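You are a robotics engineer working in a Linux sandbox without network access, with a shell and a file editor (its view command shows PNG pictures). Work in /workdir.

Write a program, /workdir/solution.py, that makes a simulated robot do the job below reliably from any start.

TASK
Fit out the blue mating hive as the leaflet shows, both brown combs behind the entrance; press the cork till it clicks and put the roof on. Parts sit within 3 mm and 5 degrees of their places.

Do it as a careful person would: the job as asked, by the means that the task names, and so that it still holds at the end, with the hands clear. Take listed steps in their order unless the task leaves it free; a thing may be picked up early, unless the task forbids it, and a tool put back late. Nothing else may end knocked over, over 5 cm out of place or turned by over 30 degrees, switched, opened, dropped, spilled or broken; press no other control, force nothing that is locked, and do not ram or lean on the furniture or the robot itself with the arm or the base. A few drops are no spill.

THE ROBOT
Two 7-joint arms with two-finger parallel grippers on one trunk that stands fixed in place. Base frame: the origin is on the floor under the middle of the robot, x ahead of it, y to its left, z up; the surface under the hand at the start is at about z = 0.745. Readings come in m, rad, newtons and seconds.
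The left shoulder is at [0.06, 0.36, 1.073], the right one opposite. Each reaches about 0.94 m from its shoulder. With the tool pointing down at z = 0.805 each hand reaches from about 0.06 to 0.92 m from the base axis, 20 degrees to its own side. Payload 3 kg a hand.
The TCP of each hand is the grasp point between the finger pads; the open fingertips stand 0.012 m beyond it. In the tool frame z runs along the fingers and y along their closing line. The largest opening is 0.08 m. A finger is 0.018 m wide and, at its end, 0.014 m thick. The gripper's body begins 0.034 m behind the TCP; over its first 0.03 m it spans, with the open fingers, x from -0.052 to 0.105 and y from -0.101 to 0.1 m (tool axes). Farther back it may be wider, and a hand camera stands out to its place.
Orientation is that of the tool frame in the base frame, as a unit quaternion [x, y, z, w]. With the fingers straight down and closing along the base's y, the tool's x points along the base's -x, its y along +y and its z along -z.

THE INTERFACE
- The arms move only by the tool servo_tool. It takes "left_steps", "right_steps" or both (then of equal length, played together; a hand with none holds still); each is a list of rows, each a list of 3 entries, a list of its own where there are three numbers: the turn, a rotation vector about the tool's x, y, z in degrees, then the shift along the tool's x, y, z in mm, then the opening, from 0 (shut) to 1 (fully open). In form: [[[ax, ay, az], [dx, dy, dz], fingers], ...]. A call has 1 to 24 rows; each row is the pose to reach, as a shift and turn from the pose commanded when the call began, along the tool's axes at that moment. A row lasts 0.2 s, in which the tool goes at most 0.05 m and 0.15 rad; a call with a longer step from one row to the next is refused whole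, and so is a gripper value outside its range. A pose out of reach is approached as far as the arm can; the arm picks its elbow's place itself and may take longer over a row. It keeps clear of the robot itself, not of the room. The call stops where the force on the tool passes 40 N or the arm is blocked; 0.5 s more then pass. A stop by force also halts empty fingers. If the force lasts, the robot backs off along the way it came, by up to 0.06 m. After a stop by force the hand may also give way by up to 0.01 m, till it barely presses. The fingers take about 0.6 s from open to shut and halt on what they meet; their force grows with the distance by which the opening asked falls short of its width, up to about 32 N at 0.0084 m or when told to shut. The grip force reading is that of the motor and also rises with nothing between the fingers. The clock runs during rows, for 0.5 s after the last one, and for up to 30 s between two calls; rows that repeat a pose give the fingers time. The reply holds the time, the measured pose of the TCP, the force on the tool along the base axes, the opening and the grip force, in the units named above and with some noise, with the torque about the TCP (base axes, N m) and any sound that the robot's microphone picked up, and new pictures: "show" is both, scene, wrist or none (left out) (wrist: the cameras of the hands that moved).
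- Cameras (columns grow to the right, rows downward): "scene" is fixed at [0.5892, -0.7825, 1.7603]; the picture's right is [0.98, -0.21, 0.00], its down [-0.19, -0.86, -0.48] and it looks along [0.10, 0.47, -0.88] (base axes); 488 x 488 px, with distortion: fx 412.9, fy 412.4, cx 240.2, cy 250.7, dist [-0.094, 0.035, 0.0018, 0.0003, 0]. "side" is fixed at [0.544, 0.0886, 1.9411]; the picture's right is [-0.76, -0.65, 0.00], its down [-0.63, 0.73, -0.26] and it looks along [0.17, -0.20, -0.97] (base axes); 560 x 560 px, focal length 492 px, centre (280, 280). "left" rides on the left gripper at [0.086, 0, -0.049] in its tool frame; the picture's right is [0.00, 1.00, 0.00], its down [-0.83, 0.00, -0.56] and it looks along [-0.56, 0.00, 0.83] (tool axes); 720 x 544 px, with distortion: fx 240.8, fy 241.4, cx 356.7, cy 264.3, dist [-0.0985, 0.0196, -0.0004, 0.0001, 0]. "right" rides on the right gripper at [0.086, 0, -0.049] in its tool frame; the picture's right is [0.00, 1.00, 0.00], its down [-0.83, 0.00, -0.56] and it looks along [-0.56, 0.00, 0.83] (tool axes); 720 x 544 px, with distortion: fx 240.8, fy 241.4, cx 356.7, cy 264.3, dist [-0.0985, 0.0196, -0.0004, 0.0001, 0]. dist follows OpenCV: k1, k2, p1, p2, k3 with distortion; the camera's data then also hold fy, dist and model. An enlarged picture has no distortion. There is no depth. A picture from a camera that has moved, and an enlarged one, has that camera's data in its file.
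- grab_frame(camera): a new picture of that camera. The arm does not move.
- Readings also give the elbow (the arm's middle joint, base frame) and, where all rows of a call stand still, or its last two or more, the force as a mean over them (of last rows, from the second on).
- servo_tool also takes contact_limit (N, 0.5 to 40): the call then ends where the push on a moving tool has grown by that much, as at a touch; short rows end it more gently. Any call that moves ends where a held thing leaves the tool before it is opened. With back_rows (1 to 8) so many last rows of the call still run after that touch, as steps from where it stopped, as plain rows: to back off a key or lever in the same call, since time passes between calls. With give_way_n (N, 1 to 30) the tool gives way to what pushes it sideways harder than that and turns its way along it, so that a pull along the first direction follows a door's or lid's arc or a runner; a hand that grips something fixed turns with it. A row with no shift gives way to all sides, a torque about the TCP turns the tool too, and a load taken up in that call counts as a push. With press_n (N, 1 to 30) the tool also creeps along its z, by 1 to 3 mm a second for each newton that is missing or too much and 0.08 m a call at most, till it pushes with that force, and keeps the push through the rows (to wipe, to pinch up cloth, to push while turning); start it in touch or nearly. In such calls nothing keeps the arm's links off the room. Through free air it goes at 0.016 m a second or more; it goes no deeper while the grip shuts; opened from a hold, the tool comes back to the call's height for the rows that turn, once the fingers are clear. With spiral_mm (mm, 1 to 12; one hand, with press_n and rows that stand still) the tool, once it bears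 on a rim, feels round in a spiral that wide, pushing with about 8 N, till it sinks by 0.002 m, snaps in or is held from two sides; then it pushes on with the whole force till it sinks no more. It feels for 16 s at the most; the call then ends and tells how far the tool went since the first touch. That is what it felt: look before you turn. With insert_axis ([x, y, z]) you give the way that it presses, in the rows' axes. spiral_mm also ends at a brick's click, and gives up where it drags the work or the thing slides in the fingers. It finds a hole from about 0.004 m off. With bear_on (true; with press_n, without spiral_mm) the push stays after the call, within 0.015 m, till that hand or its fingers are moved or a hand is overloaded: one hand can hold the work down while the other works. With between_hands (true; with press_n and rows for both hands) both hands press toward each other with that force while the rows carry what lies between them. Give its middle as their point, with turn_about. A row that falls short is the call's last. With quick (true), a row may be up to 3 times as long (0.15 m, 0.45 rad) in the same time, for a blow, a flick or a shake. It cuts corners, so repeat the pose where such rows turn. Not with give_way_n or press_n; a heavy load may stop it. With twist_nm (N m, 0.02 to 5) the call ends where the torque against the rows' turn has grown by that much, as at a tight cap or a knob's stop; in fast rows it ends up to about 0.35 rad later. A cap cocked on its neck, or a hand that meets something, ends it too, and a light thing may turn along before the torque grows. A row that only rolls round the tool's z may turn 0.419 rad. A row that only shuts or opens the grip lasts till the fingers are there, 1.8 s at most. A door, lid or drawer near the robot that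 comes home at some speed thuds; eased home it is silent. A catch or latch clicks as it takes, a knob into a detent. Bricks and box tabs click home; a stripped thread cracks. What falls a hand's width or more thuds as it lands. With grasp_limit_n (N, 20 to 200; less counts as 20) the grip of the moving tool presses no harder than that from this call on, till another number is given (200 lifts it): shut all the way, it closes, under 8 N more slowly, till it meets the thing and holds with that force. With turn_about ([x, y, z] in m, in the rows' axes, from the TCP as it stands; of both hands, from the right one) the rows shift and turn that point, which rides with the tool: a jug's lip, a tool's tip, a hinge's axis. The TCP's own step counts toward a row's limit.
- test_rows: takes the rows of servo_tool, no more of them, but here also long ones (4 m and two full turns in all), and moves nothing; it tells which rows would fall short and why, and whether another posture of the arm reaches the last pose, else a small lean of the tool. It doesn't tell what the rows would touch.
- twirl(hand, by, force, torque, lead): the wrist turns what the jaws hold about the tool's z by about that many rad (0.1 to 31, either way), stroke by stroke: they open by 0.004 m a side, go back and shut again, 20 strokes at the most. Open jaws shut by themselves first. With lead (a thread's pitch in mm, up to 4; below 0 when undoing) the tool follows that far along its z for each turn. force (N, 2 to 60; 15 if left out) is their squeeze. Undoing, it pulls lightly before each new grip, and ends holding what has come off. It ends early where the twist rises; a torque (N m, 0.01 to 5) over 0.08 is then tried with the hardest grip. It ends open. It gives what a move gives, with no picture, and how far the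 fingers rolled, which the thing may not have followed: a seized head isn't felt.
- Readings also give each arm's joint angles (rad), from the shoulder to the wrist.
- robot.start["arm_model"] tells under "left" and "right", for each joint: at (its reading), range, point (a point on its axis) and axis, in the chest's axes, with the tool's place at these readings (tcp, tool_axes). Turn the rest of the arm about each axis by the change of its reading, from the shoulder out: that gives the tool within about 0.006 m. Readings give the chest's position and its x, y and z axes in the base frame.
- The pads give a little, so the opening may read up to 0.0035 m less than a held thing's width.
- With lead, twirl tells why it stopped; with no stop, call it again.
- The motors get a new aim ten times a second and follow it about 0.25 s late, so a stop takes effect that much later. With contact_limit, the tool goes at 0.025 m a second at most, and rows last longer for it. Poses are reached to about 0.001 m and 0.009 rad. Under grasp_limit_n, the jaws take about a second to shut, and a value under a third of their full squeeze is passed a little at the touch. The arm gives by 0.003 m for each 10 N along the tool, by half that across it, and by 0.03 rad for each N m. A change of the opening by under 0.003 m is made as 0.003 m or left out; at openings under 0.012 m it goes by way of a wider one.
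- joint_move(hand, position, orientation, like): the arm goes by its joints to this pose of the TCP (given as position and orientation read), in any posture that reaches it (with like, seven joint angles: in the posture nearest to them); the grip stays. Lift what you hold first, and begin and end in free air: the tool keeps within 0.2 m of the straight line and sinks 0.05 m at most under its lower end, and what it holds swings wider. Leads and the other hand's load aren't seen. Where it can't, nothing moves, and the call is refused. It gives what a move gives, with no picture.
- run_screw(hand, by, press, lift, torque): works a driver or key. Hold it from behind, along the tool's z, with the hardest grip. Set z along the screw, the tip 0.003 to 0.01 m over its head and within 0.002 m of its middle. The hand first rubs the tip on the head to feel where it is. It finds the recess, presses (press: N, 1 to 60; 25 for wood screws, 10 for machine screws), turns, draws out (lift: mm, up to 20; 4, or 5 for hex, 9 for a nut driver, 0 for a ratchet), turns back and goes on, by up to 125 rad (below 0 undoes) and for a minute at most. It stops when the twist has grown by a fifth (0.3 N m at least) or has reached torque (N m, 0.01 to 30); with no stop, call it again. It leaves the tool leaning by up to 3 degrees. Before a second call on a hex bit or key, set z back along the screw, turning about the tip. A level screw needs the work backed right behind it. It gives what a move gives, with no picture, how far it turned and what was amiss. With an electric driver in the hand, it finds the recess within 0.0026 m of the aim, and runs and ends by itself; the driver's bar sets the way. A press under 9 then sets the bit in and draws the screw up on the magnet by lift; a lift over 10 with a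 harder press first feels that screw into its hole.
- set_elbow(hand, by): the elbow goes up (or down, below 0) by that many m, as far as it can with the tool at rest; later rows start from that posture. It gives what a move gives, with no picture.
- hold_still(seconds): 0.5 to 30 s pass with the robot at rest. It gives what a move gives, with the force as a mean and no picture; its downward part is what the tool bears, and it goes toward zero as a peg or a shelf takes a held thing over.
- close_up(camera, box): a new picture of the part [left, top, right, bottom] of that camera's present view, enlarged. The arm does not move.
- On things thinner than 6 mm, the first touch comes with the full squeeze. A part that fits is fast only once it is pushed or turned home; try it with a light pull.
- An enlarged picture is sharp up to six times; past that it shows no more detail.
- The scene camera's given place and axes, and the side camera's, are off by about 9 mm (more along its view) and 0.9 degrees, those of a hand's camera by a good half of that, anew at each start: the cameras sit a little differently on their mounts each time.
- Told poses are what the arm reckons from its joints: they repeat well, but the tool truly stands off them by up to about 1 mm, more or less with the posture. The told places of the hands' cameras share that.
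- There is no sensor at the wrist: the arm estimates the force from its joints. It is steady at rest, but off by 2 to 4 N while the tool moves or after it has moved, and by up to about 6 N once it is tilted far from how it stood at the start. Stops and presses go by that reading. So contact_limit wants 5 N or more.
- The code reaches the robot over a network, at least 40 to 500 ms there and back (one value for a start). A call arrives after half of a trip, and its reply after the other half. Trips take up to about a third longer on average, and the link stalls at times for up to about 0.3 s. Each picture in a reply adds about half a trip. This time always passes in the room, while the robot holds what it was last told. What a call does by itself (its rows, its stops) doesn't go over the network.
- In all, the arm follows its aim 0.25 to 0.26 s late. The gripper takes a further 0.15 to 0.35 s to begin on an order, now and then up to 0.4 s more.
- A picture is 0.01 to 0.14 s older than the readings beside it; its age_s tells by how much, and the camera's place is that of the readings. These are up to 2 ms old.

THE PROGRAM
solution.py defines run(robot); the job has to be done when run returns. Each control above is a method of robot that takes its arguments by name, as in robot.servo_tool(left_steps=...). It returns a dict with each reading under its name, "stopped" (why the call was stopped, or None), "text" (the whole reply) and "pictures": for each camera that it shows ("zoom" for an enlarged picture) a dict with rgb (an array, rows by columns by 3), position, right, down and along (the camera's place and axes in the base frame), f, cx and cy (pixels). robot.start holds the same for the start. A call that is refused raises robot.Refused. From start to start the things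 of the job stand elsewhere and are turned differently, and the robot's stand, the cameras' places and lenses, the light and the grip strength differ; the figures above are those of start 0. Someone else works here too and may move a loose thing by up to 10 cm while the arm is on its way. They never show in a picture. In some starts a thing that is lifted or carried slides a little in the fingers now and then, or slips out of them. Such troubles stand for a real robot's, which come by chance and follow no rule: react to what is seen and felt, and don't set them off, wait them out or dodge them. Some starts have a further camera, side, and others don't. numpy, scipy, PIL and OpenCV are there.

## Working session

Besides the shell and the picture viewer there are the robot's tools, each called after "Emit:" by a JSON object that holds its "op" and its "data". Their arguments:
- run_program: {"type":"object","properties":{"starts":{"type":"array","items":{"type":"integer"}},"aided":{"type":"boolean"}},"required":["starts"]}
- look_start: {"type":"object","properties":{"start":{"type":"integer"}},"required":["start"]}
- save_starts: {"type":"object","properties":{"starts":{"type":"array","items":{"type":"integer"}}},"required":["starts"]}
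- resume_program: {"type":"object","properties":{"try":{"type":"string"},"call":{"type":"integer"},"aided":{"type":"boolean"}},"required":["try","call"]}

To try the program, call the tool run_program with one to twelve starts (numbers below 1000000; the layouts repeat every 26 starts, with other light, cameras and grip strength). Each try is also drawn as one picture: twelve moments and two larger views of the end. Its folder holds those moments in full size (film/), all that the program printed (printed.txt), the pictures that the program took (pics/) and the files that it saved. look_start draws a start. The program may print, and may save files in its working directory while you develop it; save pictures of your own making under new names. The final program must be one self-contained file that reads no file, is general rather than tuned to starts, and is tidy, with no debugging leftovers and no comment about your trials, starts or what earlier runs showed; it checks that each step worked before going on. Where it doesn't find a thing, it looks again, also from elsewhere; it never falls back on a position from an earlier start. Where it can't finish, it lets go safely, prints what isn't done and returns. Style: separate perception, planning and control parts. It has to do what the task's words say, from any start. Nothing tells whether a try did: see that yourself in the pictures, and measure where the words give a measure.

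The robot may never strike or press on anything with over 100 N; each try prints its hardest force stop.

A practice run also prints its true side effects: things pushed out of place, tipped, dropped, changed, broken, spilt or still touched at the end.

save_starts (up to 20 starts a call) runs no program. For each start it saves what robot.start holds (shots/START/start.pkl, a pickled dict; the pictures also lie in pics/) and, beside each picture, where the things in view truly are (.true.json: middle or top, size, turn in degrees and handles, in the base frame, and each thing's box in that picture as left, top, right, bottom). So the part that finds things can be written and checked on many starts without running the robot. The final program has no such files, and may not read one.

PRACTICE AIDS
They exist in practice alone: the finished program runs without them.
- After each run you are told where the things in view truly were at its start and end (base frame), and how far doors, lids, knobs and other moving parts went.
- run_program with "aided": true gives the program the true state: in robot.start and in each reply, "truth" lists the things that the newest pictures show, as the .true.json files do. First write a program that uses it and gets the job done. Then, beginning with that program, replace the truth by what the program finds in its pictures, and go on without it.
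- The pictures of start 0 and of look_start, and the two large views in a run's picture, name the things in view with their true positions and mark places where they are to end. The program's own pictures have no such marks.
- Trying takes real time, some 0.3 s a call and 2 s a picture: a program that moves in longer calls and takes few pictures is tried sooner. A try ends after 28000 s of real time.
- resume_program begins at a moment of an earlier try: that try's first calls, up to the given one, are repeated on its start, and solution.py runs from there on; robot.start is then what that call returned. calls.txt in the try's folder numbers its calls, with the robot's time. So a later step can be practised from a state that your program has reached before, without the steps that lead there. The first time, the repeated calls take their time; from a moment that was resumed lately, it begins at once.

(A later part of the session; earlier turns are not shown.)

```bash
cd /workdir; cat src/i_* src/j_*
```

```text
# ======================================================================================
# Control, part 2: moving about, and taking the pictures that perception needs
# ======================================================================================

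SURVEY_SPOTS = {"left": ((0.85, 0.28), (0.74, 0.05)), "right": ((0.74, -0.15), (0.85, -0.4), (0.74, -0.6))}
SURVEY_ORDER = ("hive", "frame board", "feeder", "fondant", "gate", "cell holder", "cork", "excluder",
                "yellow frame 1", "yellow frame 2", "yellow frame 3", "brown comb 1", "brown comb 2",
                "roof", "inner cover", "roof board")


class Mover:
    """Takes one arm at a time over the table; the other one waits at its side."""

    def __init__(self, robot, world):
        self.world = world
        self.arms = [Arm(robot, side) for side in ("left", "right")]

    def over(self, arm, tool):
        return at_least(tool, safe_level(arm, [tool], self.world.ceiling))

    def rise(self, arm):
        goal = self.over(arm, arm.aim)
        if distance(arm.aim, goal) > 1 * MM:
            arm.move(line(arm.aim, goal))

    def fly(self, arm, goal):
        way = arm.chain.sweep(arm.aim, goal)
        level = safe_level(arm, [way(share) for share in np.linspace(0, 1, 9)], self.world.ceiling)
        stops = [arm.aim, at_least(arm.aim, level), at_least(goal, level), goal]
        stretches = [(start, end) for start, end in zip(stops, stops[1:]) if not np.allclose(start, end, atol=1e-4)]
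        arm.move([row for stretch in stretches for row in eased(arm.chain.sweep(*stretch))])

    def park(self, arm):
        if distance(arm.aim, parking_pose(arm)) > 10 * MM:
            self.fly(arm, parking_pose(arm))

    def travel(self, arm, goal):
        """To this pose, or to above it where it lies among the things."""
        for other in self.arms:
            if other is not arm:
                self.park(other)
        self.fly(arm, self.over(arm, goal))

    def lower(self, arm, goal, *further):
        """Across to above this pose, then down to it and on through any further ones, by feel."""
        stops = [at_least(goal, arm.aim[2, 3]), goal, *further]
        rows = creep(arm.aim, stops[0], 4 * MM)
        for start, end in zip(stops, stops[1:]):
            rows += creep(start, end, 3.5 * MM if end is stops[-1] and further else 5 * MM)
        if arm.feel(rows):
            raise Setback(f"the {arm.side} hand touched something on its way down")

    def nearest(self, point):
        """The arm that holds something, else the one that has this point best in its range."""
        return min(self.arms, key=lambda arm: (not arm.held, arm.chain.span(point)))


class Scout:
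    """Looks for things with the hand cameras."""

    def __init__(self, mover):
        self.mover, self.world = mover, mover.world

    def snap(self, arm, target, heading, height, points=None, margin=12 * MM, relief=None):
        """A list with one view of the target, or with none if the arm can't get one."""
        tool = viewpoint(arm, target, heading, height, self.world.ceiling, relief)
        if tool is None:
            return []
        self.mover.travel(arm, tool)
        view = arm.look(points, margin)
        view.robot_parts += [arm.load] if arm.held else []
        return [view]

    def overview(self, heading=0.0):
        """Views of the whole table."""
        loaded = [arm for arm in self.mover.arms if arm.held]
        return [view for arm in self.mover.arms for spot in SURVEY_SPOTS[arm.side]
                for view in self.snap((loaded or [arm])[0], np.r_[spot, TABLE], heading, 0.36)]

    def circle(self, arm, body, turns, height, margin=12 * MM):
        """Views of a thing from several sides."""
        top = np.r_[body.middle[:2], body.corners[:, 2].max()]
        relief = Relief(self.world.without(body.name, *self.world.riders(body.name)))
        return [view for turn in turns for view in self.snap(
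            arm, top, arm.chain.bearing(top) + turn * DEG, height, body.corners, margin, relief)]

    def calibrate(self, arm):
        """Learn how the camera sits on the hand, from the hive seen from three sides; tells whether it worked."""
        hive = self.world["hive"]
        views = self.circle(arm, hive, (-65, 0, 65), 0.18)
        results = []
        for turn in (0, np.pi):
            arm.mount.error = np.zeros(6)
            estimate = Estimate(hive.at(hive.pose @ pose(rot(EZ, turn))), doubt(15, 0.05, 0.02, 5))
            for _ in range(3):
                fit([estimate], views, (), (12, 8, 5, 3, 2, 1.2, 0.7, 0.6), [arm.mount], 200)
            results.append((estimate, arm.mount.error))
        best, arm.mount.error = max(results, key=lambda result: result[0].support)
        checks = [Estimate(best.body, doubt(0.1, 0.1, 0.1, 0.1)) for _ in views]
        for check, view in zip(checks, views):
            fit([check], [view], (), (0.6,))
        if len(views) < 2 or min(check.support for check in checks) < 0.5:
            arm.mount.error = np.zeros(6)
            return False
        self.world.put("hive", best.body.pose)
        return True

    def survey(self):
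        """Find the hive, set up both cameras on it, and note where everything else is."""
        waiting, views = self.mover.arms[::-1], []
        for heading in (0, 0, 70 * DEG, -70 * DEG):
            views = self.overview(heading)
            if locate(self.world, "hive", views):
                first_seen = self.world["hive"].pose
                waiting = list(itertools.dropwhile(self.calibrate, waiting))
                if not waiting and alike("hive", first_seen, self.world["hive"].pose, 15 * MM):
                    break
        if waiting:
            raise Setback("the hive was not found")
        for name in SURVEY_ORDER[1:]:
            locate(self.world, name, views)

    def inspect(self, name):
        """A close look from several sides at a thing that is roughly known; tells whether it is there."""
        body = self.world[name]
        arm, views = self.mover.nearest(body.middle), []
        for turns, margin in (((-45, 45), 40 * MM), ((-100, 0, 100), 110 * MM)):
            views += self.circle(arm, body, turns, 0.11 + body.solid.radius * 0.6, margin)
            if locate(self.world, name, views) > 0.45:
                return True
        return locate(self.world, name, views) > 0

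    def find(self, name):
        """Look for a thing where it was last, then all over the table from one side after another."""
        found = name in self.world.bodies and self.inspect(name)
        for heading in (0, 70 * DEG, -70 * DEG):
            if not found:
                views = self.overview(heading)
                for other in SURVEY_ORDER:
                    if other != name and other in self.world.bodies and other not in self.world.bases:
                        follow(self.world, other, views)
                found = locate(self.world, name, views) and self.inspect(name)
        if not found:
            raise Setback(f"the {name} was not found")
        self.world.unsure.discard(name)

    def sight(self, arm, name):
        """Check from where the arm stands that a thing hasn't moved."""
        if not follow(self.world, name, [arm.look(self.world[name].corners, 30 * MM)]):
            self.world.unsure |= {name, self.world.root(name)}
            raise Setback(f"the {name} is not where it was")

    def take_aim(self, arm, where):
        """Measure, in one picture, how the part sits in the fingers and where its base stands."""
        world, load = self.world, arm.load
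        seat = load.at(world.goal(where))
        view = arm.look(np.vstack([load.corners, seat.corners]), 20 * MM)
        load = fit_load(arm.load, arm.tool, view, world.without()).body
        arm.held = load.at(inverse(arm.tool) @ load.pose)
        view.robot_parts.append(load)
        return view
# ======================================================================================
# Control, part 3: picking, inserting, pressing and dragging
# ======================================================================================

HIVE_TOP = TABLE + KINDS["hive"].solid.high[2]
SIDESTEPS = np.array([(0, 0, 0), (0, 0, 0), (0.8, 0.8, 0), (-0.8, -0.8, 0), (0.8, -0.8, 0), (-0.8, 0.8, 0)]) * MM


class Hands:
    def __init__(self, scout):
        self.scout, self.mover, self.world = scout, scout.mover, scout.world

    def grip(self, arm, name, start, grasp):
        """Shut the jaws on a thing; start is the twin of its pose that the grasp refers to."""
        world = self.world
        twin = inverse(world[name].pose) @ start
        arm.opening = grasp.opening
        self.mover.travel(arm, start @ grasp.hold @ shift(z=-STANDOFF))
        self.scout.sight(arm, name)
        tool = arm.aim_for(world[name].pose @ twin @ grasp.hold)
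        world.unsure.add(name)
        self.mover.lower(arm, tool @ shift(z=-STANDOFF), tool)
        arm.set_fingers(0, grasp_limit_n=KINDS[name].squeeze)
        arm.held, arm.grasp = body_of(name, inverse(grasp.hold)), grasp
        if not arm.holding:
            self.let_go(arm)
            raise Setback(f"the jaws missed the {name}")
        world.unsure.discard(name)

    def let_go(self, arm):
        arm.held = None
        arm.set_fingers(max(arm.grasp.opening, arm.width + 4 * MM))
        back = arm.aim @ shift(z=-STANDOFF)
        arm.move(creep(arm.aim, back, 8 * MM) + line(back, self.mover.over(arm, moved(back, EZ * 45 * MM))))

    def pick(self, name, leg):
        arm = leg.arm
        self.grip(arm, name, leg.start, leg.grasp)
        self.world.take(name)
        loose = moved(arm.aim, EZ * 20 * MM)
        arm.move(creep(arm.aim, loose, 5 * MM) + line(loose, self.mover.over(arm, loose)))

    def tool_for(self, arm, where, height):
        """The tool's pose that has the part this far above its seat."""
        return moved(self.world.goal(where) @ inverse(arm.held.pose), EZ * height)

    def line_up(self, arm, where, height):
        """Bring the part to this height above its seat, and measure there how the two stand."""
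        world, lid = self.world, KINDS[arm.held.name].lid
        goal = self.tool_for(arm, where, height)
        if distance(goal, arm.aim) > 0.2 * MM:
            self.mover.lower(arm, goal)
        view = self.scout.take_aim(arm, where)
        if where.base and not lid and not follow(world, where.base, [view]):
            world.unsure.add(world.root(where.base))
            raise Setback(f"the {where.base} is not where it was")

    def look_past(self, arm, where):
        """Measure the base from beside it, since a lid in the hand hides it."""
        world, base = self.world, self.world[where.base]
        above = self.mover.over(arm, self.tool_for(arm, where, 0))
        sides = np.array([moved(above, side * 0.125 * base.pose[:3, 1]) for side in (-1, 1)])
        views = []
        for tool in sides[arm.chain.reaches(sides)]:
            self.mover.travel(arm, tool)
            views.append(arm.look(base.corners))
            views[-1].robot_parts.append(arm.load)
        if not follow(world, where.base, views):
            world.unsure.add(where.base)
            raise Setback(f"the {where.base} is not where it was")

    def release_height(self, arm, where):
        """How far above the seat the fingers have room to open."""
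        relief = Relief(self.world.without())
        rise = float(relief.gripper_rise(self.tool_for(arm, where, 0)[None], arm.grasp.opening, 1)[0])
        if rise > where.drop + 3 * MM:
            raise Setback(f"the {arm.held.name} has shifted in the fingers")
        return max(rise, 0.4 * MM)

    def deliver(self, leg):
        """Carry the part in the hand to the leg's place, put it in and let go."""
        arm, where, name = leg.arm, leg.where, leg.arm.held.name
        if where.base and KINDS[name].lid:
            self.look_past(arm, where)
        self.mover.travel(arm, self.tool_for(arm, where, where.entry + 20 * MM))
        clear = HIVE_TOP + 12 * MM - body_of(name, self.world.goal(where)).corners[:, 2].min()
        if clear > where.entry + 25 * MM:
            self.line_up(arm, where, clear)
        for sidestep in SIDESTEPS:
            self.line_up(arm, where, where.entry + 6 * MM)
            if self.insert(arm, where, sidestep):
                self.world.put(name, self.world.goal(where))
                self.let_go(arm)
                return
        raise Setback(f"the {name} did not go in")

    def insert(self, arm, where, sidestep):
        """One straight way down from above the seat; tells whether the part got there, and draws it back if not."""
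        rise = self.release_height(arm, where)
        heights = np.unique(np.maximum([where.entry + 4 * MM, where.entry - 6 * MM, rise + 4 * MM, rise], rise))[::-1]
        stops = [moved(arm.aim_for(self.tool_for(arm, where, height)), sidestep) for height in heights]
        arm.move(creep(arm.aim, stops[0], 2 * MM) + stops[:1])
        rows = []
        for start, end in zip(stops, stops[1:]):
            rows += creep(start, end, 1.5 * MM if start is stops[0] or end is stops[-1] else 5 * MM)
        arm.feel(rows)
        if not arm.holding:
            raise Setback(f"the {arm.held.name} left the fingers")
        if arm.tool[2, 3] - stops[-1][2, 3] < 2.5 * MM:
            return True
        arm.move(creep(arm.aim, at_least(arm.aim, stops[0][2, 3] + 2 * MM), 4 * MM))
        return False

    def touch(self, arm, tool):
        """Set the shut fingertips on what lies at this pose's tip."""
        arm.opening = 0
        self.mover.travel(arm, tool)
        self.mover.lower(arm, moved(tool, EZ * 6 * MM))
        return arm.feel(creep(arm.aim, moved(tool, -EZ * 5 * MM), 1.2 * MM), 6)

    def press(self, name, force):
        """Press a part down into its seat with the shut fingertips; tells whether it clicked."""
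        body = self.world[name]
        top = np.r_[body.middle[:2], body.corners[:, 2].max()]
        arm, tool = fingertip_pose(self.mover.arms, Relief(self.world.without()), top)
        self.touch(arm, tool)
        clicked = False
        for _ in range(3):
            down = (-EZ @ arm.aim[:3, :3]).tolist()
            arm.play([arm.aim] * 6, press_n=force, insert_axis=down)
            arm.aim = arm.tool
            clicked = "click" in arm.reply["text"].lower()
            if clicked:
                break
        self.mover.rise(arm)
        return clicked

    def drag(self, name):
        """Draw a thing that is out of reach nearer, with the shut fingertips pressed on its top."""
        arm, tool, way = plan_drag(self.world, self.mover.arms, name)
        self.world.unsure.add(name)
        if self.touch(arm, tool):
            for share in (0, 0.5, 0.5):
                down = (-EZ @ arm.aim[:3, :3]).tolist()
                rows = creep(arm.aim, moved(arm.aim, share * way), 3 * MM)
                arm.play(rows + rows[-1:] * 2, press_n=8, insert_axis=down)
                arm.aim = arm.tool
            self.world.put(name, moved(self.world[name].pose, way))
        self.mover.rise(arm)
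```

```bash
cd /workdir; cat src/k_* t_log.py t_all.py dev.py t6.py t8.py ed.py pr.sh build.py
```

```text
# ======================================================================================
# The job: the leaflet's steps, each one checked
# ======================================================================================

MOST_TRIES = 9
SEATED = (2.4 * MM, 4 * DEG)
CORK_PUSH = 28


class Job:
    def __init__(self, robot):
        self.world = World()
        self.mover = Mover(robot, self.world)
        self.scout = Scout(self.mover)
        self.hands = Hands(self.scout)
        self.done = []

    @property
    def loaded_arm(self):
        return next((arm for arm in self.mover.arms if arm.held), None)

    def refresh(self, name):
        """Find again whatever may have moved, and the part that is needed next."""
        world = self.world
        if name not in world.bodies and not self.loaded_arm:
            world.unsure.add(name)
        for other in SURVEY_ORDER:
            if other in world.unsure:
                self.scout.find(other)

    def check_seat(self, name, where, arm):
        """Look at a part that was let go at a place, in doubt also from two sides; tells whether it sits there."""
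        world, body = self.world, self.world[name]
        views = [arm.look(body.corners, 30 * MM)]
        for least_support in (0.5, FAIR_SUPPORT):
            if where.base:
                follow(world, where.base, views)
            estimate = fit_seated(world, name, where, views)
            seated = estimate.support > least_support and alike(name, estimate.body.pose, world.goal(where), *SEATED)
            if seated or len(views) > 1:
                break
            views += self.scout.circle(arm, body, (-45, 45), 0.1 + 0.4 * body.solid.radius, 30 * MM)
        world.put(name, estimate.body.pose)
        if seated and where.base:
            world.bases[name] = where.base
        if not seated and estimate.support < GOOD_SUPPORT:
            world.unsure.add(name)
        return seated

    def carry(self, name, failed):
        """Bring a part one leg nearer to its place; tells whether it now sits there."""
        final = LEAFLET[name]
        planner, arm = Planner(self.world, self.mover.arms, name, final), self.loaded_arm
        leg = planner.from_hand(arm) if arm else planner.from_table(failed)
        if leg is None and not arm:
            self.hands.drag(name)
            return False
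        if leg is None:
            raise Setback("there is no way to put it down")
        if not arm:
            failed.append(leg.grasp)
            self.hands.pick(name, leg)
        self.hands.deliver(leg)
        failed.clear()
        return self.check_seat(name, leg.where, leg.arm) and leg.where.base == final.base

    def recover(self):
        """After a setback: note a part that was lost, and draw the hands up."""
        for arm in self.mover.arms:
            if arm.held and not arm.holding:
                self.world.put(arm.held.name, set_down(arm.held.solid, arm.load.pose, TABLE + BOARD))
                self.world.unsure.add(arm.held.name)
                arm.held = None
            self.mover.rise(arm)

    def step(self, name):
        """Tells whether the part came to sit in its place."""
        failed = []
        if name in self.world.bodies and name not in self.world.bases and tilt_of(self.world[name].pose) > 15 * DEG:
            self.world.unsure.add(name)
        for _ in range(MOST_TRIES):
            try:
                self.refresh(name)
                if self.carry(name, failed):
                    return name != "cork" or self.hands.press(name, CORK_PUSH)
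            except Setback as setback:
                print(f"{name}: {setback}")
                self.recover()
        return False

    def run(self):
        self.scout.survey()
        for name in LEAFLET:
            if not self.step(name):
                break
            self.done.append(name)

    def finish(self):
        for arm in self.mover.arms:
            self.mover.park(arm)
        missing = [name for name in LEAFLET if name not in self.done]
        print("Not done: " + ", ".join(missing) if missing else "The hive is fitted out.")


def run(robot):
    job = Job(robot)
    try:
        job.run()
    except Setback as setback:
        print(f"Stopped: {setback}")
    job.finish()
# ---- development tail: logs fits and saves overlays
import pickle,time,os,traceback
from PIL import Image
np.set_printoptions(suppress=True,linewidth=170,precision=2)
_T0=time.time();_N=[0];_LOG=[];_JOB=[None];_TRUTH={}
_NAMES={'hive':'mating hive body','frame board':'frame board','roof board':'hive roof board','feeder':'hive feeder','fondant':'bee fondant','excluder':'queen excluder','gate':'entrance gate','inner cover':'inner cover','cell holder':'queen cell holder','cork':'feed hole cork','roof':'hive roof','brown':'brown comb frame','yellow':'yellow foundation frame'}
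def _p(*a): print(f'[{_N[0]} {time.time()-_T0:.0f}s]',*a,flush=True)
def _d(a,b,frame=None):
    R=np.eye(3) if frame is None else frame[:3,:3]
    return f'{((a[:3,3]-b[:3,3])@R*1000).round(1)} {(rotvec(a[:3,:3]@b[:3,:3].T)@R/DEG).round(1)}'
def _tr(name,T):
    r=_TRUTH.get(_NAMES[name if name in _NAMES else name.split()[0]])
    if not r: return ''
    m=apply(T,KINDS[name].solid.centre);t=min(r,key=lambda t:norm(m-t['centre']))
    return f" true{((m-t['centre'])*1000).round(1)} tilt {tilt_of(T)/DEG:.0f}/{t['tilt']}"
def _draw(tag,views,bodies,others):
    for k,view in enumerate(views):
        im=view.rgb.copy();n=0
        for b in bodies:
            s=outline(b,view,[o for o in list(bodies)+list(others) if o is not b and o.name!=b.name],700)
            if not len(s.local): continue
            px=view.project(apply(b.pose,s.local));off,w=find_edges(view,px,s,3);n+=len(px)
            for p,o,ww in zip(px,off,w):
                cv2.circle(im,tuple(int(round(a*16)) for a in (p-0.5)),14,(0,255,0) if abs(o)<1.5 and ww>0.3 else (255,0,255),-1,cv2.LINE_AA,4)
        if n or len(views)<3: Image.fromarray(im).save(f'o{view.number:03d}_{tag.replace(" ","")}.jpg',quality=85)
class _Spy:
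    def __init__(s,r): s._r=r;s.start=r.start;s.Refused=r.Refused
    def __getattr__(s,n):
        f=getattr(s._r,n)
        def g(**k):
            r=f(**k);_N[0]+=1
            if r.get('truth'):
                tr=r['truth'];names={t['name'] for t in tr}
                for nm in names:_TRUTH[nm]=[t for t in tr if t['name']==nm]
            extra=[l for l in r['text'].split('\n') if 'joints allow' not in l and not l.startswith(('time_s','left_','right_','chest','Picture','picture','truth'))and l.strip()]
            if n=='servo_tool' and (r['stopped'] or extra):
                side='left' if 'left_steps' in k else 'right'
                _p('   reply',r['stopped'],' | '.join(extra)[:260],'F',np.array(r[side+'_ft_force']),'z %.1f'%(r[side+'_position'][2]*1000))
            return r
        return g
_look=Arm.look
def _look2(self,*a,**k):
    v=_look(self,*a,**k);v.number=_N[0];w=_JOB[0].world
    _LOG.append(dict(n=_N[0],side=self.side,rgb=cv2.imencode('.png',v.rgb)[1],position=v.told[:3,3],right=v.told[:3,0],down=v.told[:3,1],along=v.told[:3,2],f=v.focal,cx=v.centre[0],cy=v.centre[1],width=self.width,mount=self.mount.error.copy(),held=self.held and (self.held.name,self.held.pose),world={n:b.pose for n,b in w.bodies.items()},bases=dict(w.bases),truth=dict(_TRUTH)))
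    return v
Arm.look=_look2
_fit=fit;_LAST=[None]
def fit(e,*a,**k):
    _fit(e,*a,**k)
    if _LAST[0] is None:_LAST[0]=e[0]
_follow=follow
def follow(world,name,views):
    old=world[name].pose;_LAST[0]=None;r=_follow(world,name,views);e=_LAST[0]
    _p('follow',name,r,f'{e.support:.2f}/{e.expected_worth:.0f}',_d(e.body.pose,old,old),_tr(name,e.body.pose))
    if len(views)<4:_draw('f'+name,views,[e.body],world.without(name))
    return r
_locate=locate
def locate(world,name,views):
    r=_locate(world,name,views)
    _p('locate',name,f'{r:.2f}',world.bases.get(name,''),(world[name].middle*1000).round() if r else '',f'yaw {yaw_of(world[name].pose)/DEG:.0f}' if r else '',_tr(name,world[name].pose) if r else '')
    if r and views[0].number>25:_draw('l'+name,views,[world[name]],world.without(name))
    return r
_fit_load=fit_load
def fit_load(load,tool,view,others):
    e=_fit_load(load,tool,view,others);_p('load',load.name,f'{e.support:.2f}/{e.expected_worth:.0f}',_d(e.body.pose,load.pose,tool),_tr(load.name,e.body.pose))
    _draw('h'+load.name,[view],[e.body],others);return e
_fit_seated=fit_seated
def fit_seated(world,name,where,views):
    e=_fit_seated(world,name,where,views)
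    if e:
        g=min(twins_of(name,world.goal(where)),key=lambda t:angle_between(t,e.body.pose));w,a=offset_of(name,e.body.pose,g)
        _p('SEAT',name,f'{e.support:.2f}/{e.expected_worth:.0f} off {w/MM:.1f}mm {a/DEG:.1f}deg',_d(e.body.pose,g,g),_tr(name,e.body.pose));_draw('s'+name,views,[e.body],world.without(name))
    return e
def _wrap(cls,name,before=None,after=None):
    f=getattr(cls,name)
    def g(self,*a,**k):
        if before:_p(name,before(self,*a))
        r=f(self,*a,**k)
        if after:_p(name,'->',after(self,r,*a))
        return r
    setattr(cls,name,g)
def _leg(l):
    if l is None: return 'NONE'
    t=l.start@l.grasp.hold;e=_JOB[0].world.goal(l.where)@l.grasp.hold
    return f'{l.arm.side[0]} c={l.cost:.1f} w={l.grasp.width/MM:.0f} tcp={(l.grasp.hold[:3,3]/MM).round().astype(int).tolist()} lean={lean_of(t)/DEG:.0f} hd={heading_of(t)/DEG:.0f} to {l.where.base} lean={lean_of(e)/DEG:.0f} hd={heading_of(e)/DEG:.0f}'
_wrap(Planner,'from_table',after=lambda s,r,*a:_leg(r));_wrap(Planner,'from_hand',after=lambda s,r,*a:_leg(r))
_wrap(Scout,'calibrate',after=lambda s,r,arm:f'{arm.side} {r} {(arm.mount.error[:3]*1000).round(1)} {(arm.mount.error[3:]/DEG).round(2)}'+_tr('hive',s.world['hive'].pose))
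_wrap(Hands,'grip',after=lambda s,r,arm,*a:f'width {arm.width/MM:.1f} F {arm.force}')
_wrap(Hands,'insert',after=lambda s,r,arm,where,side:f'{r} above seat {_d(arm.load.pose,s.world.goal(where),s.world.goal(where))} F {arm.force}')
_wrap(Job,'step',before=lambda s,n:'=========== '+n)
_init=Job.__init__
def _init2(self,robot):_init(self,robot);_JOB[0]=self
Job.__init__=_init2
_run=run
def run(robot):
    try:_run(_Spy(robot))
    except Exception: print(traceback.format_exc())
    finally: pickle.dump(_LOG,open('log.pkl','wb'));_p('end')
MOST_TRIES=3
def _all(self):
    self.scout.survey()
    for name in LEAFLET:
        if self.step(name): self.done.append(name)
        elif self.loaded_arm: break
        else: self.world.unsure.discard(name)
Job.run=_all
"""development helpers: load the source parts, draw overlays, fit shape parameters"""
import glob,json,os,pickle,sys,time
from PIL import Image, ImageDraw
from tools_mont import mont
for _f in sorted(glob.glob('/workdir/src/*.py')): exec(compile(open(_f).read(),_f,'exec'))
from base import load
np.set_printoptions(suppress=True,linewidth=170,precision=3)
TOLD=pose(np.array([[0,1,0],[-0.8275,0,-0.5614],[-0.5614,0,0.8275]]).T,(0.08635,0,-0.0484))
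def picview(path,mount,opening=0.08):
    v=View(load(path),mount)
    v.tool=v.told@inverse(TOLD)
    if opening is not None: v.robot_parts=[Body('gripper',gripper_solid(opening),v.tool)]
    return v
def draw(view,bodies,others=(),scale=1,edges=True,crop=False):
    im=cv2.resize(view.rgb,None,fx=scale,fy=scale,interpolation=cv2.INTER_CUBIC).copy();allp=[]
    for b in bodies:
        s=outline(b,view,[o for o in list(bodies)+list(others) if o is not b and o.name!=b.name],1500)
        if not len(s.local): continue
        px=view.project(apply(b.pose,s.local));allp.append(px)
        off,w=find_edges(view,px,s,3)
        for p,o,ww in zip(px,off,w):
            c=(0,255,0) if abs(o)<1.3 and ww>0.3 else (255,0,255)
            cv2.circle(im,tuple(int(round(a*16)) for a in (p*scale-0.5)),12,c,-1,cv2.LINE_AA,4)
    if crop and allp:
        a=np.vstack(allp)*scale;lo=np.maximum(a.min(0)-20,0).astype(int);hi=(a.max(0)+20).astype(int);im=im[lo[1]:hi[1],lo[0]:hi[0]]
    return im
def show(T): return f'{(T[:3,3]*1000).round(1)} yaw {yaw_of(T)/DEG:.2f} tilt {tilt_of(T)/DEG:.2f}'
def showm(m): return f'{(m.error[:3]*1000).round(2)} {(m.error[3:]/DEG).round(3)}'
NAMES={'hive':'mating hive body','frame board':'frame board','roof board':'hive roof board','feeder':'hive feeder','fondant':'bee fondant','excluder':'queen excluder','gate':'entrance gate','inner cover':'inner cover','cell holder':'queen cell holder','cork':'feed hole cork','roof':'hive roof','brown':'brown comb frame','yellow':'yellow foundation frame'}
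from tools_truth import truth
EXTRA={(1,'roof board'):(.773,.157,-73),(1,'frame board'):(.73,-.545,-90),(2,'roof board'):(.805,.155,-82),(4,'roof board'):(.772,.133,-85),(8,'roof board'):(.85,.27,-90),(8,'frame board'):(.78,-.445,-90),(9,'roof board'):(.791,.234,-87),(9,'frame board'):(.735,-.433,-87),(10,'frame board'):(.78,-.445,-90),(3,'frame board'):(.735,-.499,-91),(4,'frame board'):(.73,-.545,-90)}
def true_of(s,name):
    r=[t for t in truth(s) if t['name']==NAMES[name if name in NAMES else name.split()[0]]]
    if not r: x,y,a=EXTRA[s,name];r=[dict(centre=[x,y,.79 if name=='frame board' else .751],yaw=a,tilt=0)]
    return r
def miss(s,name,T):
    m=apply(T,KINDS[name].solid.centre);t=min(true_of(s,name),key=lambda t:norm(m-t['centre']))
    per=360/KINDS[name].spins;dy=(np.arctan2(T[1,0],T[0,0])/DEG-t['yaw']+per/2)%per-per/2
    return (m-t['centre'])*1000,dy,tilt_of(T)/DEG-t['tilt']
def sm(s,name,T):
    d,y,t=miss(s,name,T);return f'({d[0]:.1f},{d[1]:.1f},{d[2]:.1f}|{y:.0f},{t:.0f})'
def survey_log(s):
    log=pickle.load(open(glob.glob(f'runs/00[89]_start{s}/log.pkl')[0],'rb'));ms={h:Mount((4*MM,4*MM,8*MM),.6*DEG) for h in('left','right')};V=[]
    for l in log:
        v=View(l,ms[l['side']]);v.robot_parts=[Body('gripper',gripper_solid(.08),v.told@inverse(CAMERA_ON_TOOL))];V.append(v)
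    return V,ms
SS=(0,1,2,3,4,5,7,8,9,10)
def calibrated(s,cache={}):
    V,ms=survey_log(s);f=f'v/cal{s}.pkl'
    if not os.path.exists(f):
        t=true_of(s,'hive')[0];res={}
        for side,idx in(('right',(2,3,4)),('left',(7,8,9))):
            e=Estimate(body_of('hive',upright(*t['centre'][:2],TABLE,t['yaw']*DEG)@at_mm(0,12.5,0)),doubt(15,.05,.02,5))
            for _ in range(3): fit([e],[V[i] for i in idx],(),(12,8,5,3,2,1.2,.7,.6),[ms[side]],200)
            res[side]=ms[side].error
        pickle.dump((res,e.body.pose),open(f,'wb'))
    res,T=pickle.load(open(f,'rb'))
    for k in ms: ms[k].error=res[k]
    return V,ms,body_of('hive',T)
def upright_truth(s,name):
    return [upright(*t['centre'],t['yaw']*DEG)@shift(*-KINDS[name].solid.centre) for t in true_of(s,name) if t['tilt']<5]
def known(s):
    return {n:body_of(n,T) for n,T in pickle.load(open(f'v/w{s}.pkl','rb')).items()}

def at_mm(x,y,z): return shift(x*MM,y*MM,z*MM)
class FakeRobot:
    def __init__(s,n): s.start=pickle.load(open(f'shots/{n}/start.pkl','rb'))
def fake_arms(n):
    r=FakeRobot(n);return [Arm(r,h) for h in('left','right')]
def showleg(l):
    if l is None: return 'NONE'
    t=l.start@l.grasp.hold
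    return f'{l.arm.side[0]} c={l.cost:.1f} w={l.grasp.width/MM:.0f} tcp={(l.grasp.hold[:3,3]/MM).round().astype(int).tolist()} lean={lean_of(t)/DEG:.0f} hd={heading_of(t)/DEG:.0f} -> {l.where.base}'
def why(arm,name,at,relief,drop):
    G=grasps_of(KINDS[name]);tw=twins_of(name,at);T=(tw[:,None]@np.array([g.hold for g in G])).reshape(-1,4,4);G=G*len(tw)
    idx=np.flatnonzero(lean_of(T)<MOST_LEAN);rows=[]
    if not len(idx):print('no lean');return
    hi=T[idx].copy();hi[:,2,3]=CARRY_LEVEL;ok=arm.chain.reaches(T[idx]);okh=arm.chain.reaches(hi)
    for i,a,b in zip(idx,ok,okh):
        g=G[i];f=relief.rise(T[i:i+1],finger_solid(round(g.opening/MM)).skin(3*MM),1)[0]+.5*MM;p=relief.rise(T[i:i+1],PALM.skin(11*MM),5)[0]+1.5*MM
        rows.append((max(f,p)+(not a)*.05+(not b)*.02,f'w{g.width/MM:.0f} tcp={(g.hold[:3,3]/MM).round().astype(int).tolist()} lean {lean_of(T[i])/DEG:.0f} hd {heading_of(T[i])/DEG:.0f} finger {f/MM:.1f} palm {p/MM:.1f} ik {a} {b}'))
    print(name,arm.side,len(idx),'span %.3f'%arm.chain.span(at[:3,3]));[print('    ',r[1]) for r in sorted(rows)[:3]]
def runlog(run):
    L=pickle.load(open(glob.glob(f'runs/{run}*/log.pkl')[0],'rb'));out={}
    for l in L:
        l['rgb']=cv2.imdecode(l['rgb'],cv2.IMREAD_UNCHANGED);out[l['n']]=l
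    last={l['side']:l['mount'] for l in L};ms={}
    for h in last: ms[h]=Mount((4*MM,4*MM,8*MM),.6*DEG);ms[h].error=last[h].copy()
    V={}
    for n,l in out.items():
        v=View(l,ms[l['side']]);v.tool=v.told@inverse(CAMERA_ON_TOOL);v.robot_parts=[Body('gripper',gripper_solid(l['width']),v.tool)];v.number=n
        v.world=World();v.world.bodies={k:body_of(k,T) for k,T in l['world'].items()};v.world.bases=dict(l['bases'])
        v.load=l['held'] and body_of(l['held'][0],v.tool@l['held'][1]);v.side=l['side'];v.truth=l.get('truth');V[n]=v
    return V,ms
def fit_shape(build,params,items,mounts=(),free=None,reaches=(2,1.5,1,0.7,0.5,0.5),sd=2):
    """items: list of (Estimate, views, others); all share the solid build(**params)"""
    free=free or list(params);p0=dict(params);params=dict(params)
    for reach_mm in reaches:
        solid=build(**params);D=[]
        for k in free:
            q=dict(params);q[k]+=0.01;D.append((build(**q).points-solid.points)/0.01)
        D=np.array(D);n=len(free);size=n+6*len(items)+6*len(mounts);M=[];E=solid.points[solid.edge_ends];ab=E[:,1]-E[:,0]
        for i,(e,views,others) in enumerate(items):
            e.body.solid=solid
            for v in views:
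                s=outline(e.body,v,others,600)
                if not len(s.local):continue
                reach=max(2.5,reach_mm*MM/v.pixel_size(e.body.middle));px=v.project(apply(e.body.pose,s.local))
                off,w=find_edges(v,px,s,reach)
                t=np.clip(((s.local[:,None]-E[:,0])*ab).sum(2)/(ab**2).sum(1),0,1);k=np.linalg.norm(E[:,0]+t[...,None]*ab-s.local[:,None],axis=2).argmin(1)
                sh=t[np.arange(len(k)),k];en=solid.edge_ends[k]
                dl=D[:,en[:,0]]*(1-sh)[None,:,None]+D[:,en[:,1]]*sh[None,:,None]
                M.append((i,v,s,px+off[:,None]*s.normal,w,reach,dl))
        for it in range(5):
            N=np.zeros((size,size));g=np.zeros(size)
            for i,v,s,t,w,reach,dl in M:
                b=items[i][0].body;r,jb,jm=edge_equations(v,items[i][0],s,t);J=np.zeros((len(r),size))
                J[:,:n]=np.einsum('pnk,nk->np',dl,jb[:,:3]@b.pose[:3,:3]);J[:,n+6*i:n+6*i+6]=jb
                if v.mount in mounts: a=n+6*len(items)+6*list(mounts).index(v.mount);J[:,a:a+6]=jm
                sc=max(0.4*reach,1);W=w*s.worth/(1+(r/sc)**2)**2/(2*sc)**2;N+=J.T@(J*W[:,None]);g+=J.T@(r*W)
            N[:n,:n]+=np.eye(n)/sd**2;g[:n]+=np.array([params[k]-p0[k] for k in free])/sd**2
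            for i,(e,_,_) in enumerate(items):
                bl=slice(n+6*i,n+6*i+6);ax=np.kron(np.eye(2),e.axes);S=ax@np.diag(e.doubt**-2.)@ax.T
                off=np.r_[e.body.middle-apply(e.expected,e.body.solid.centre),rotvec(e.body.pose[:3,:3]@e.expected[:3,:3].T)]
                N[bl,bl]+=S;g[bl]+=S@off
            for i,m in enumerate(mounts):
                bl=slice(n+6*len(items)+6*i,n+6*len(items)+6*i+6);N[bl,bl]+=np.diag(m.doubt**-2.);g[bl]+=m.error/m.doubt**2
            st=-np.linalg.solve(N,g)
            for k,d in zip(free,st):params[k]+=d
            for m in M: m[2].local=m[2].local+np.einsum('pnk,p->nk',m[6],st[:n])
            for (e,_,_),c in zip(items,st[n:].reshape(-1,6)):
                mid=e.body.middle;e.body.pose=pose(rot(c[3:]),mid+c[:3])@shift(*-mid)@e.body.pose
            for m,c in zip(mounts,st[n+6*len(items):].reshape(-1,6)):m.error=m.error+c
    sds=np.sqrt(np.diag(np.linalg.inv(N)))
    print(', '.join(f'{k}={params[k]:.2f}({s:.2f})' for k,s in zip(free,sds)))
    for e,_,_ in items: e.body.solid=build(**params)
    return params
def level(T,z): return upright(T[0,3],T[1,3],z,yaw_of(T))
from dev import *
import sys
for s in (map(int,sys.argv[1:]) if sys.argv[1:] else SS):
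    V,ms,hive=calibrated(s);w=World();w.put('hive',hive.pose);out=[];vs=[V[i] for i in(0,1,5,6)]
    for name in SURVEY_ORDER[1:]:
        t=time.time();st=best_fit(name,[w.goal(x) for x in w.stands(name)],vs,w.without(name),doubt(3,1.5,3,3));r=locate(w,name,vs)
        if not r: out.append(name+' none');continue
        T=w[name].pose
        if name[:3] in('yel','bro'): rel=(inverse(w['frame board'].pose)@T)[:3,3]*1000
        out.append(f'{name[:4]} {r:.2f}'+(f'[{st.support:.2f}]' if st and abs(st.support-r)>.005 else '')+(sm(s,name,T) if name[:3] not in('yel','bro','exc') else f'({norm(miss(s,name,T)[0]):.0f})')+(f'@{rel[0]:.0f},{rel[1]:.0f},{rel[2]:.0f}' if name[:3] in('yel','bro') else '')+(f'{time.time()-t:.0f}s' if time.time()-t>3 else ''))
    print(s,*out,sep='; ',flush=True)
    pickle.dump({b.name:b.pose for b in w.without()},open(f'v/w{s}.pkl','wb'))
from dev import *
t=time.time()
for n,k in KINDS.items():
    if k.sites: print(n,len(grasps_of(k)),end='; ')
print(time.time()-t)
for s in map(int,sys.argv[1:]):
    w=World();arms=fake_arms(s)
    for n,b in known(s).items(): w.put(n,b.pose)
    w.put('hive',upright(.68,-.1,TABLE,-90*DEG))
    for n,pl in LEAFLET.items():
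        for rep in range(3):
            t=time.time();l=Planner(w,arms,n,pl).from_table([])
            if l is None or l.where.base!=pl.base or rep or n in('gate','cell holder','inner cover','roof') or s==int(sys.argv[1]):
                print(s,n,showleg(l),'' if l is None else f'endlean {lean_of(w.goal(l.where)@l.grasp.hold)/DEG:.0f}',f'{time.time()-t:.1f}s')
            if l is None or l.where.base==pl.base:break
            w.put(n,w.goal(l.where))
        w.put(n,w.goal(pl));w.bases[n]=pl.base
def sub(p,a,b,n=1):
    p=p if '/' in p or p.startswith(('t_','dev')) else __import__('glob').glob(f'/workdir/src/{p}_*.py')[0]
    s=open(p).read();assert s.count(a)>=1,(p,a);open(p,'w').write(s.replace(a,b) if n==0 else s.replace(a,b,n))
def cut(p,a,b,new):
    p=p if '/' in p or p.startswith(('t_','dev')) else __import__('glob').glob(f'/workdir/src/{p}_*.py')[0]
    s=open(p).read();i=s.index(a);j=s.index(b,i+1) if b else len(s);open(p,'w').write(s[:i]+new+s[j:])
#!/bin/bash
# pr.sh RUN [from] [count]
sed -E 's/stopped in row ([0-9]+) \((left|right) hand\): the force on the tool changed by as much as was asked; the commanded pose now lies on the row.s line, as far along as the tool got/touch@\1/g' runs/$1*/printed.txt | tail -n +${2:-1} | head -${3:-400} | cut -c1-${4:-190}
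"""python3 build.py [tail.py ...]: joins src/*.py (and development tails) into solution.py"""
import glob,sys
parts=[open(f).read().strip('\n') for f in sorted(glob.glob('/workdir/src/*.py'))+sys.argv[1:]]
text='\n\n\n'.join(parts)+'\n';compile(text,'solution.py','exec')
open('/workdir/solution.py','w').write(text);print(text.count('\n'),'lines')
```

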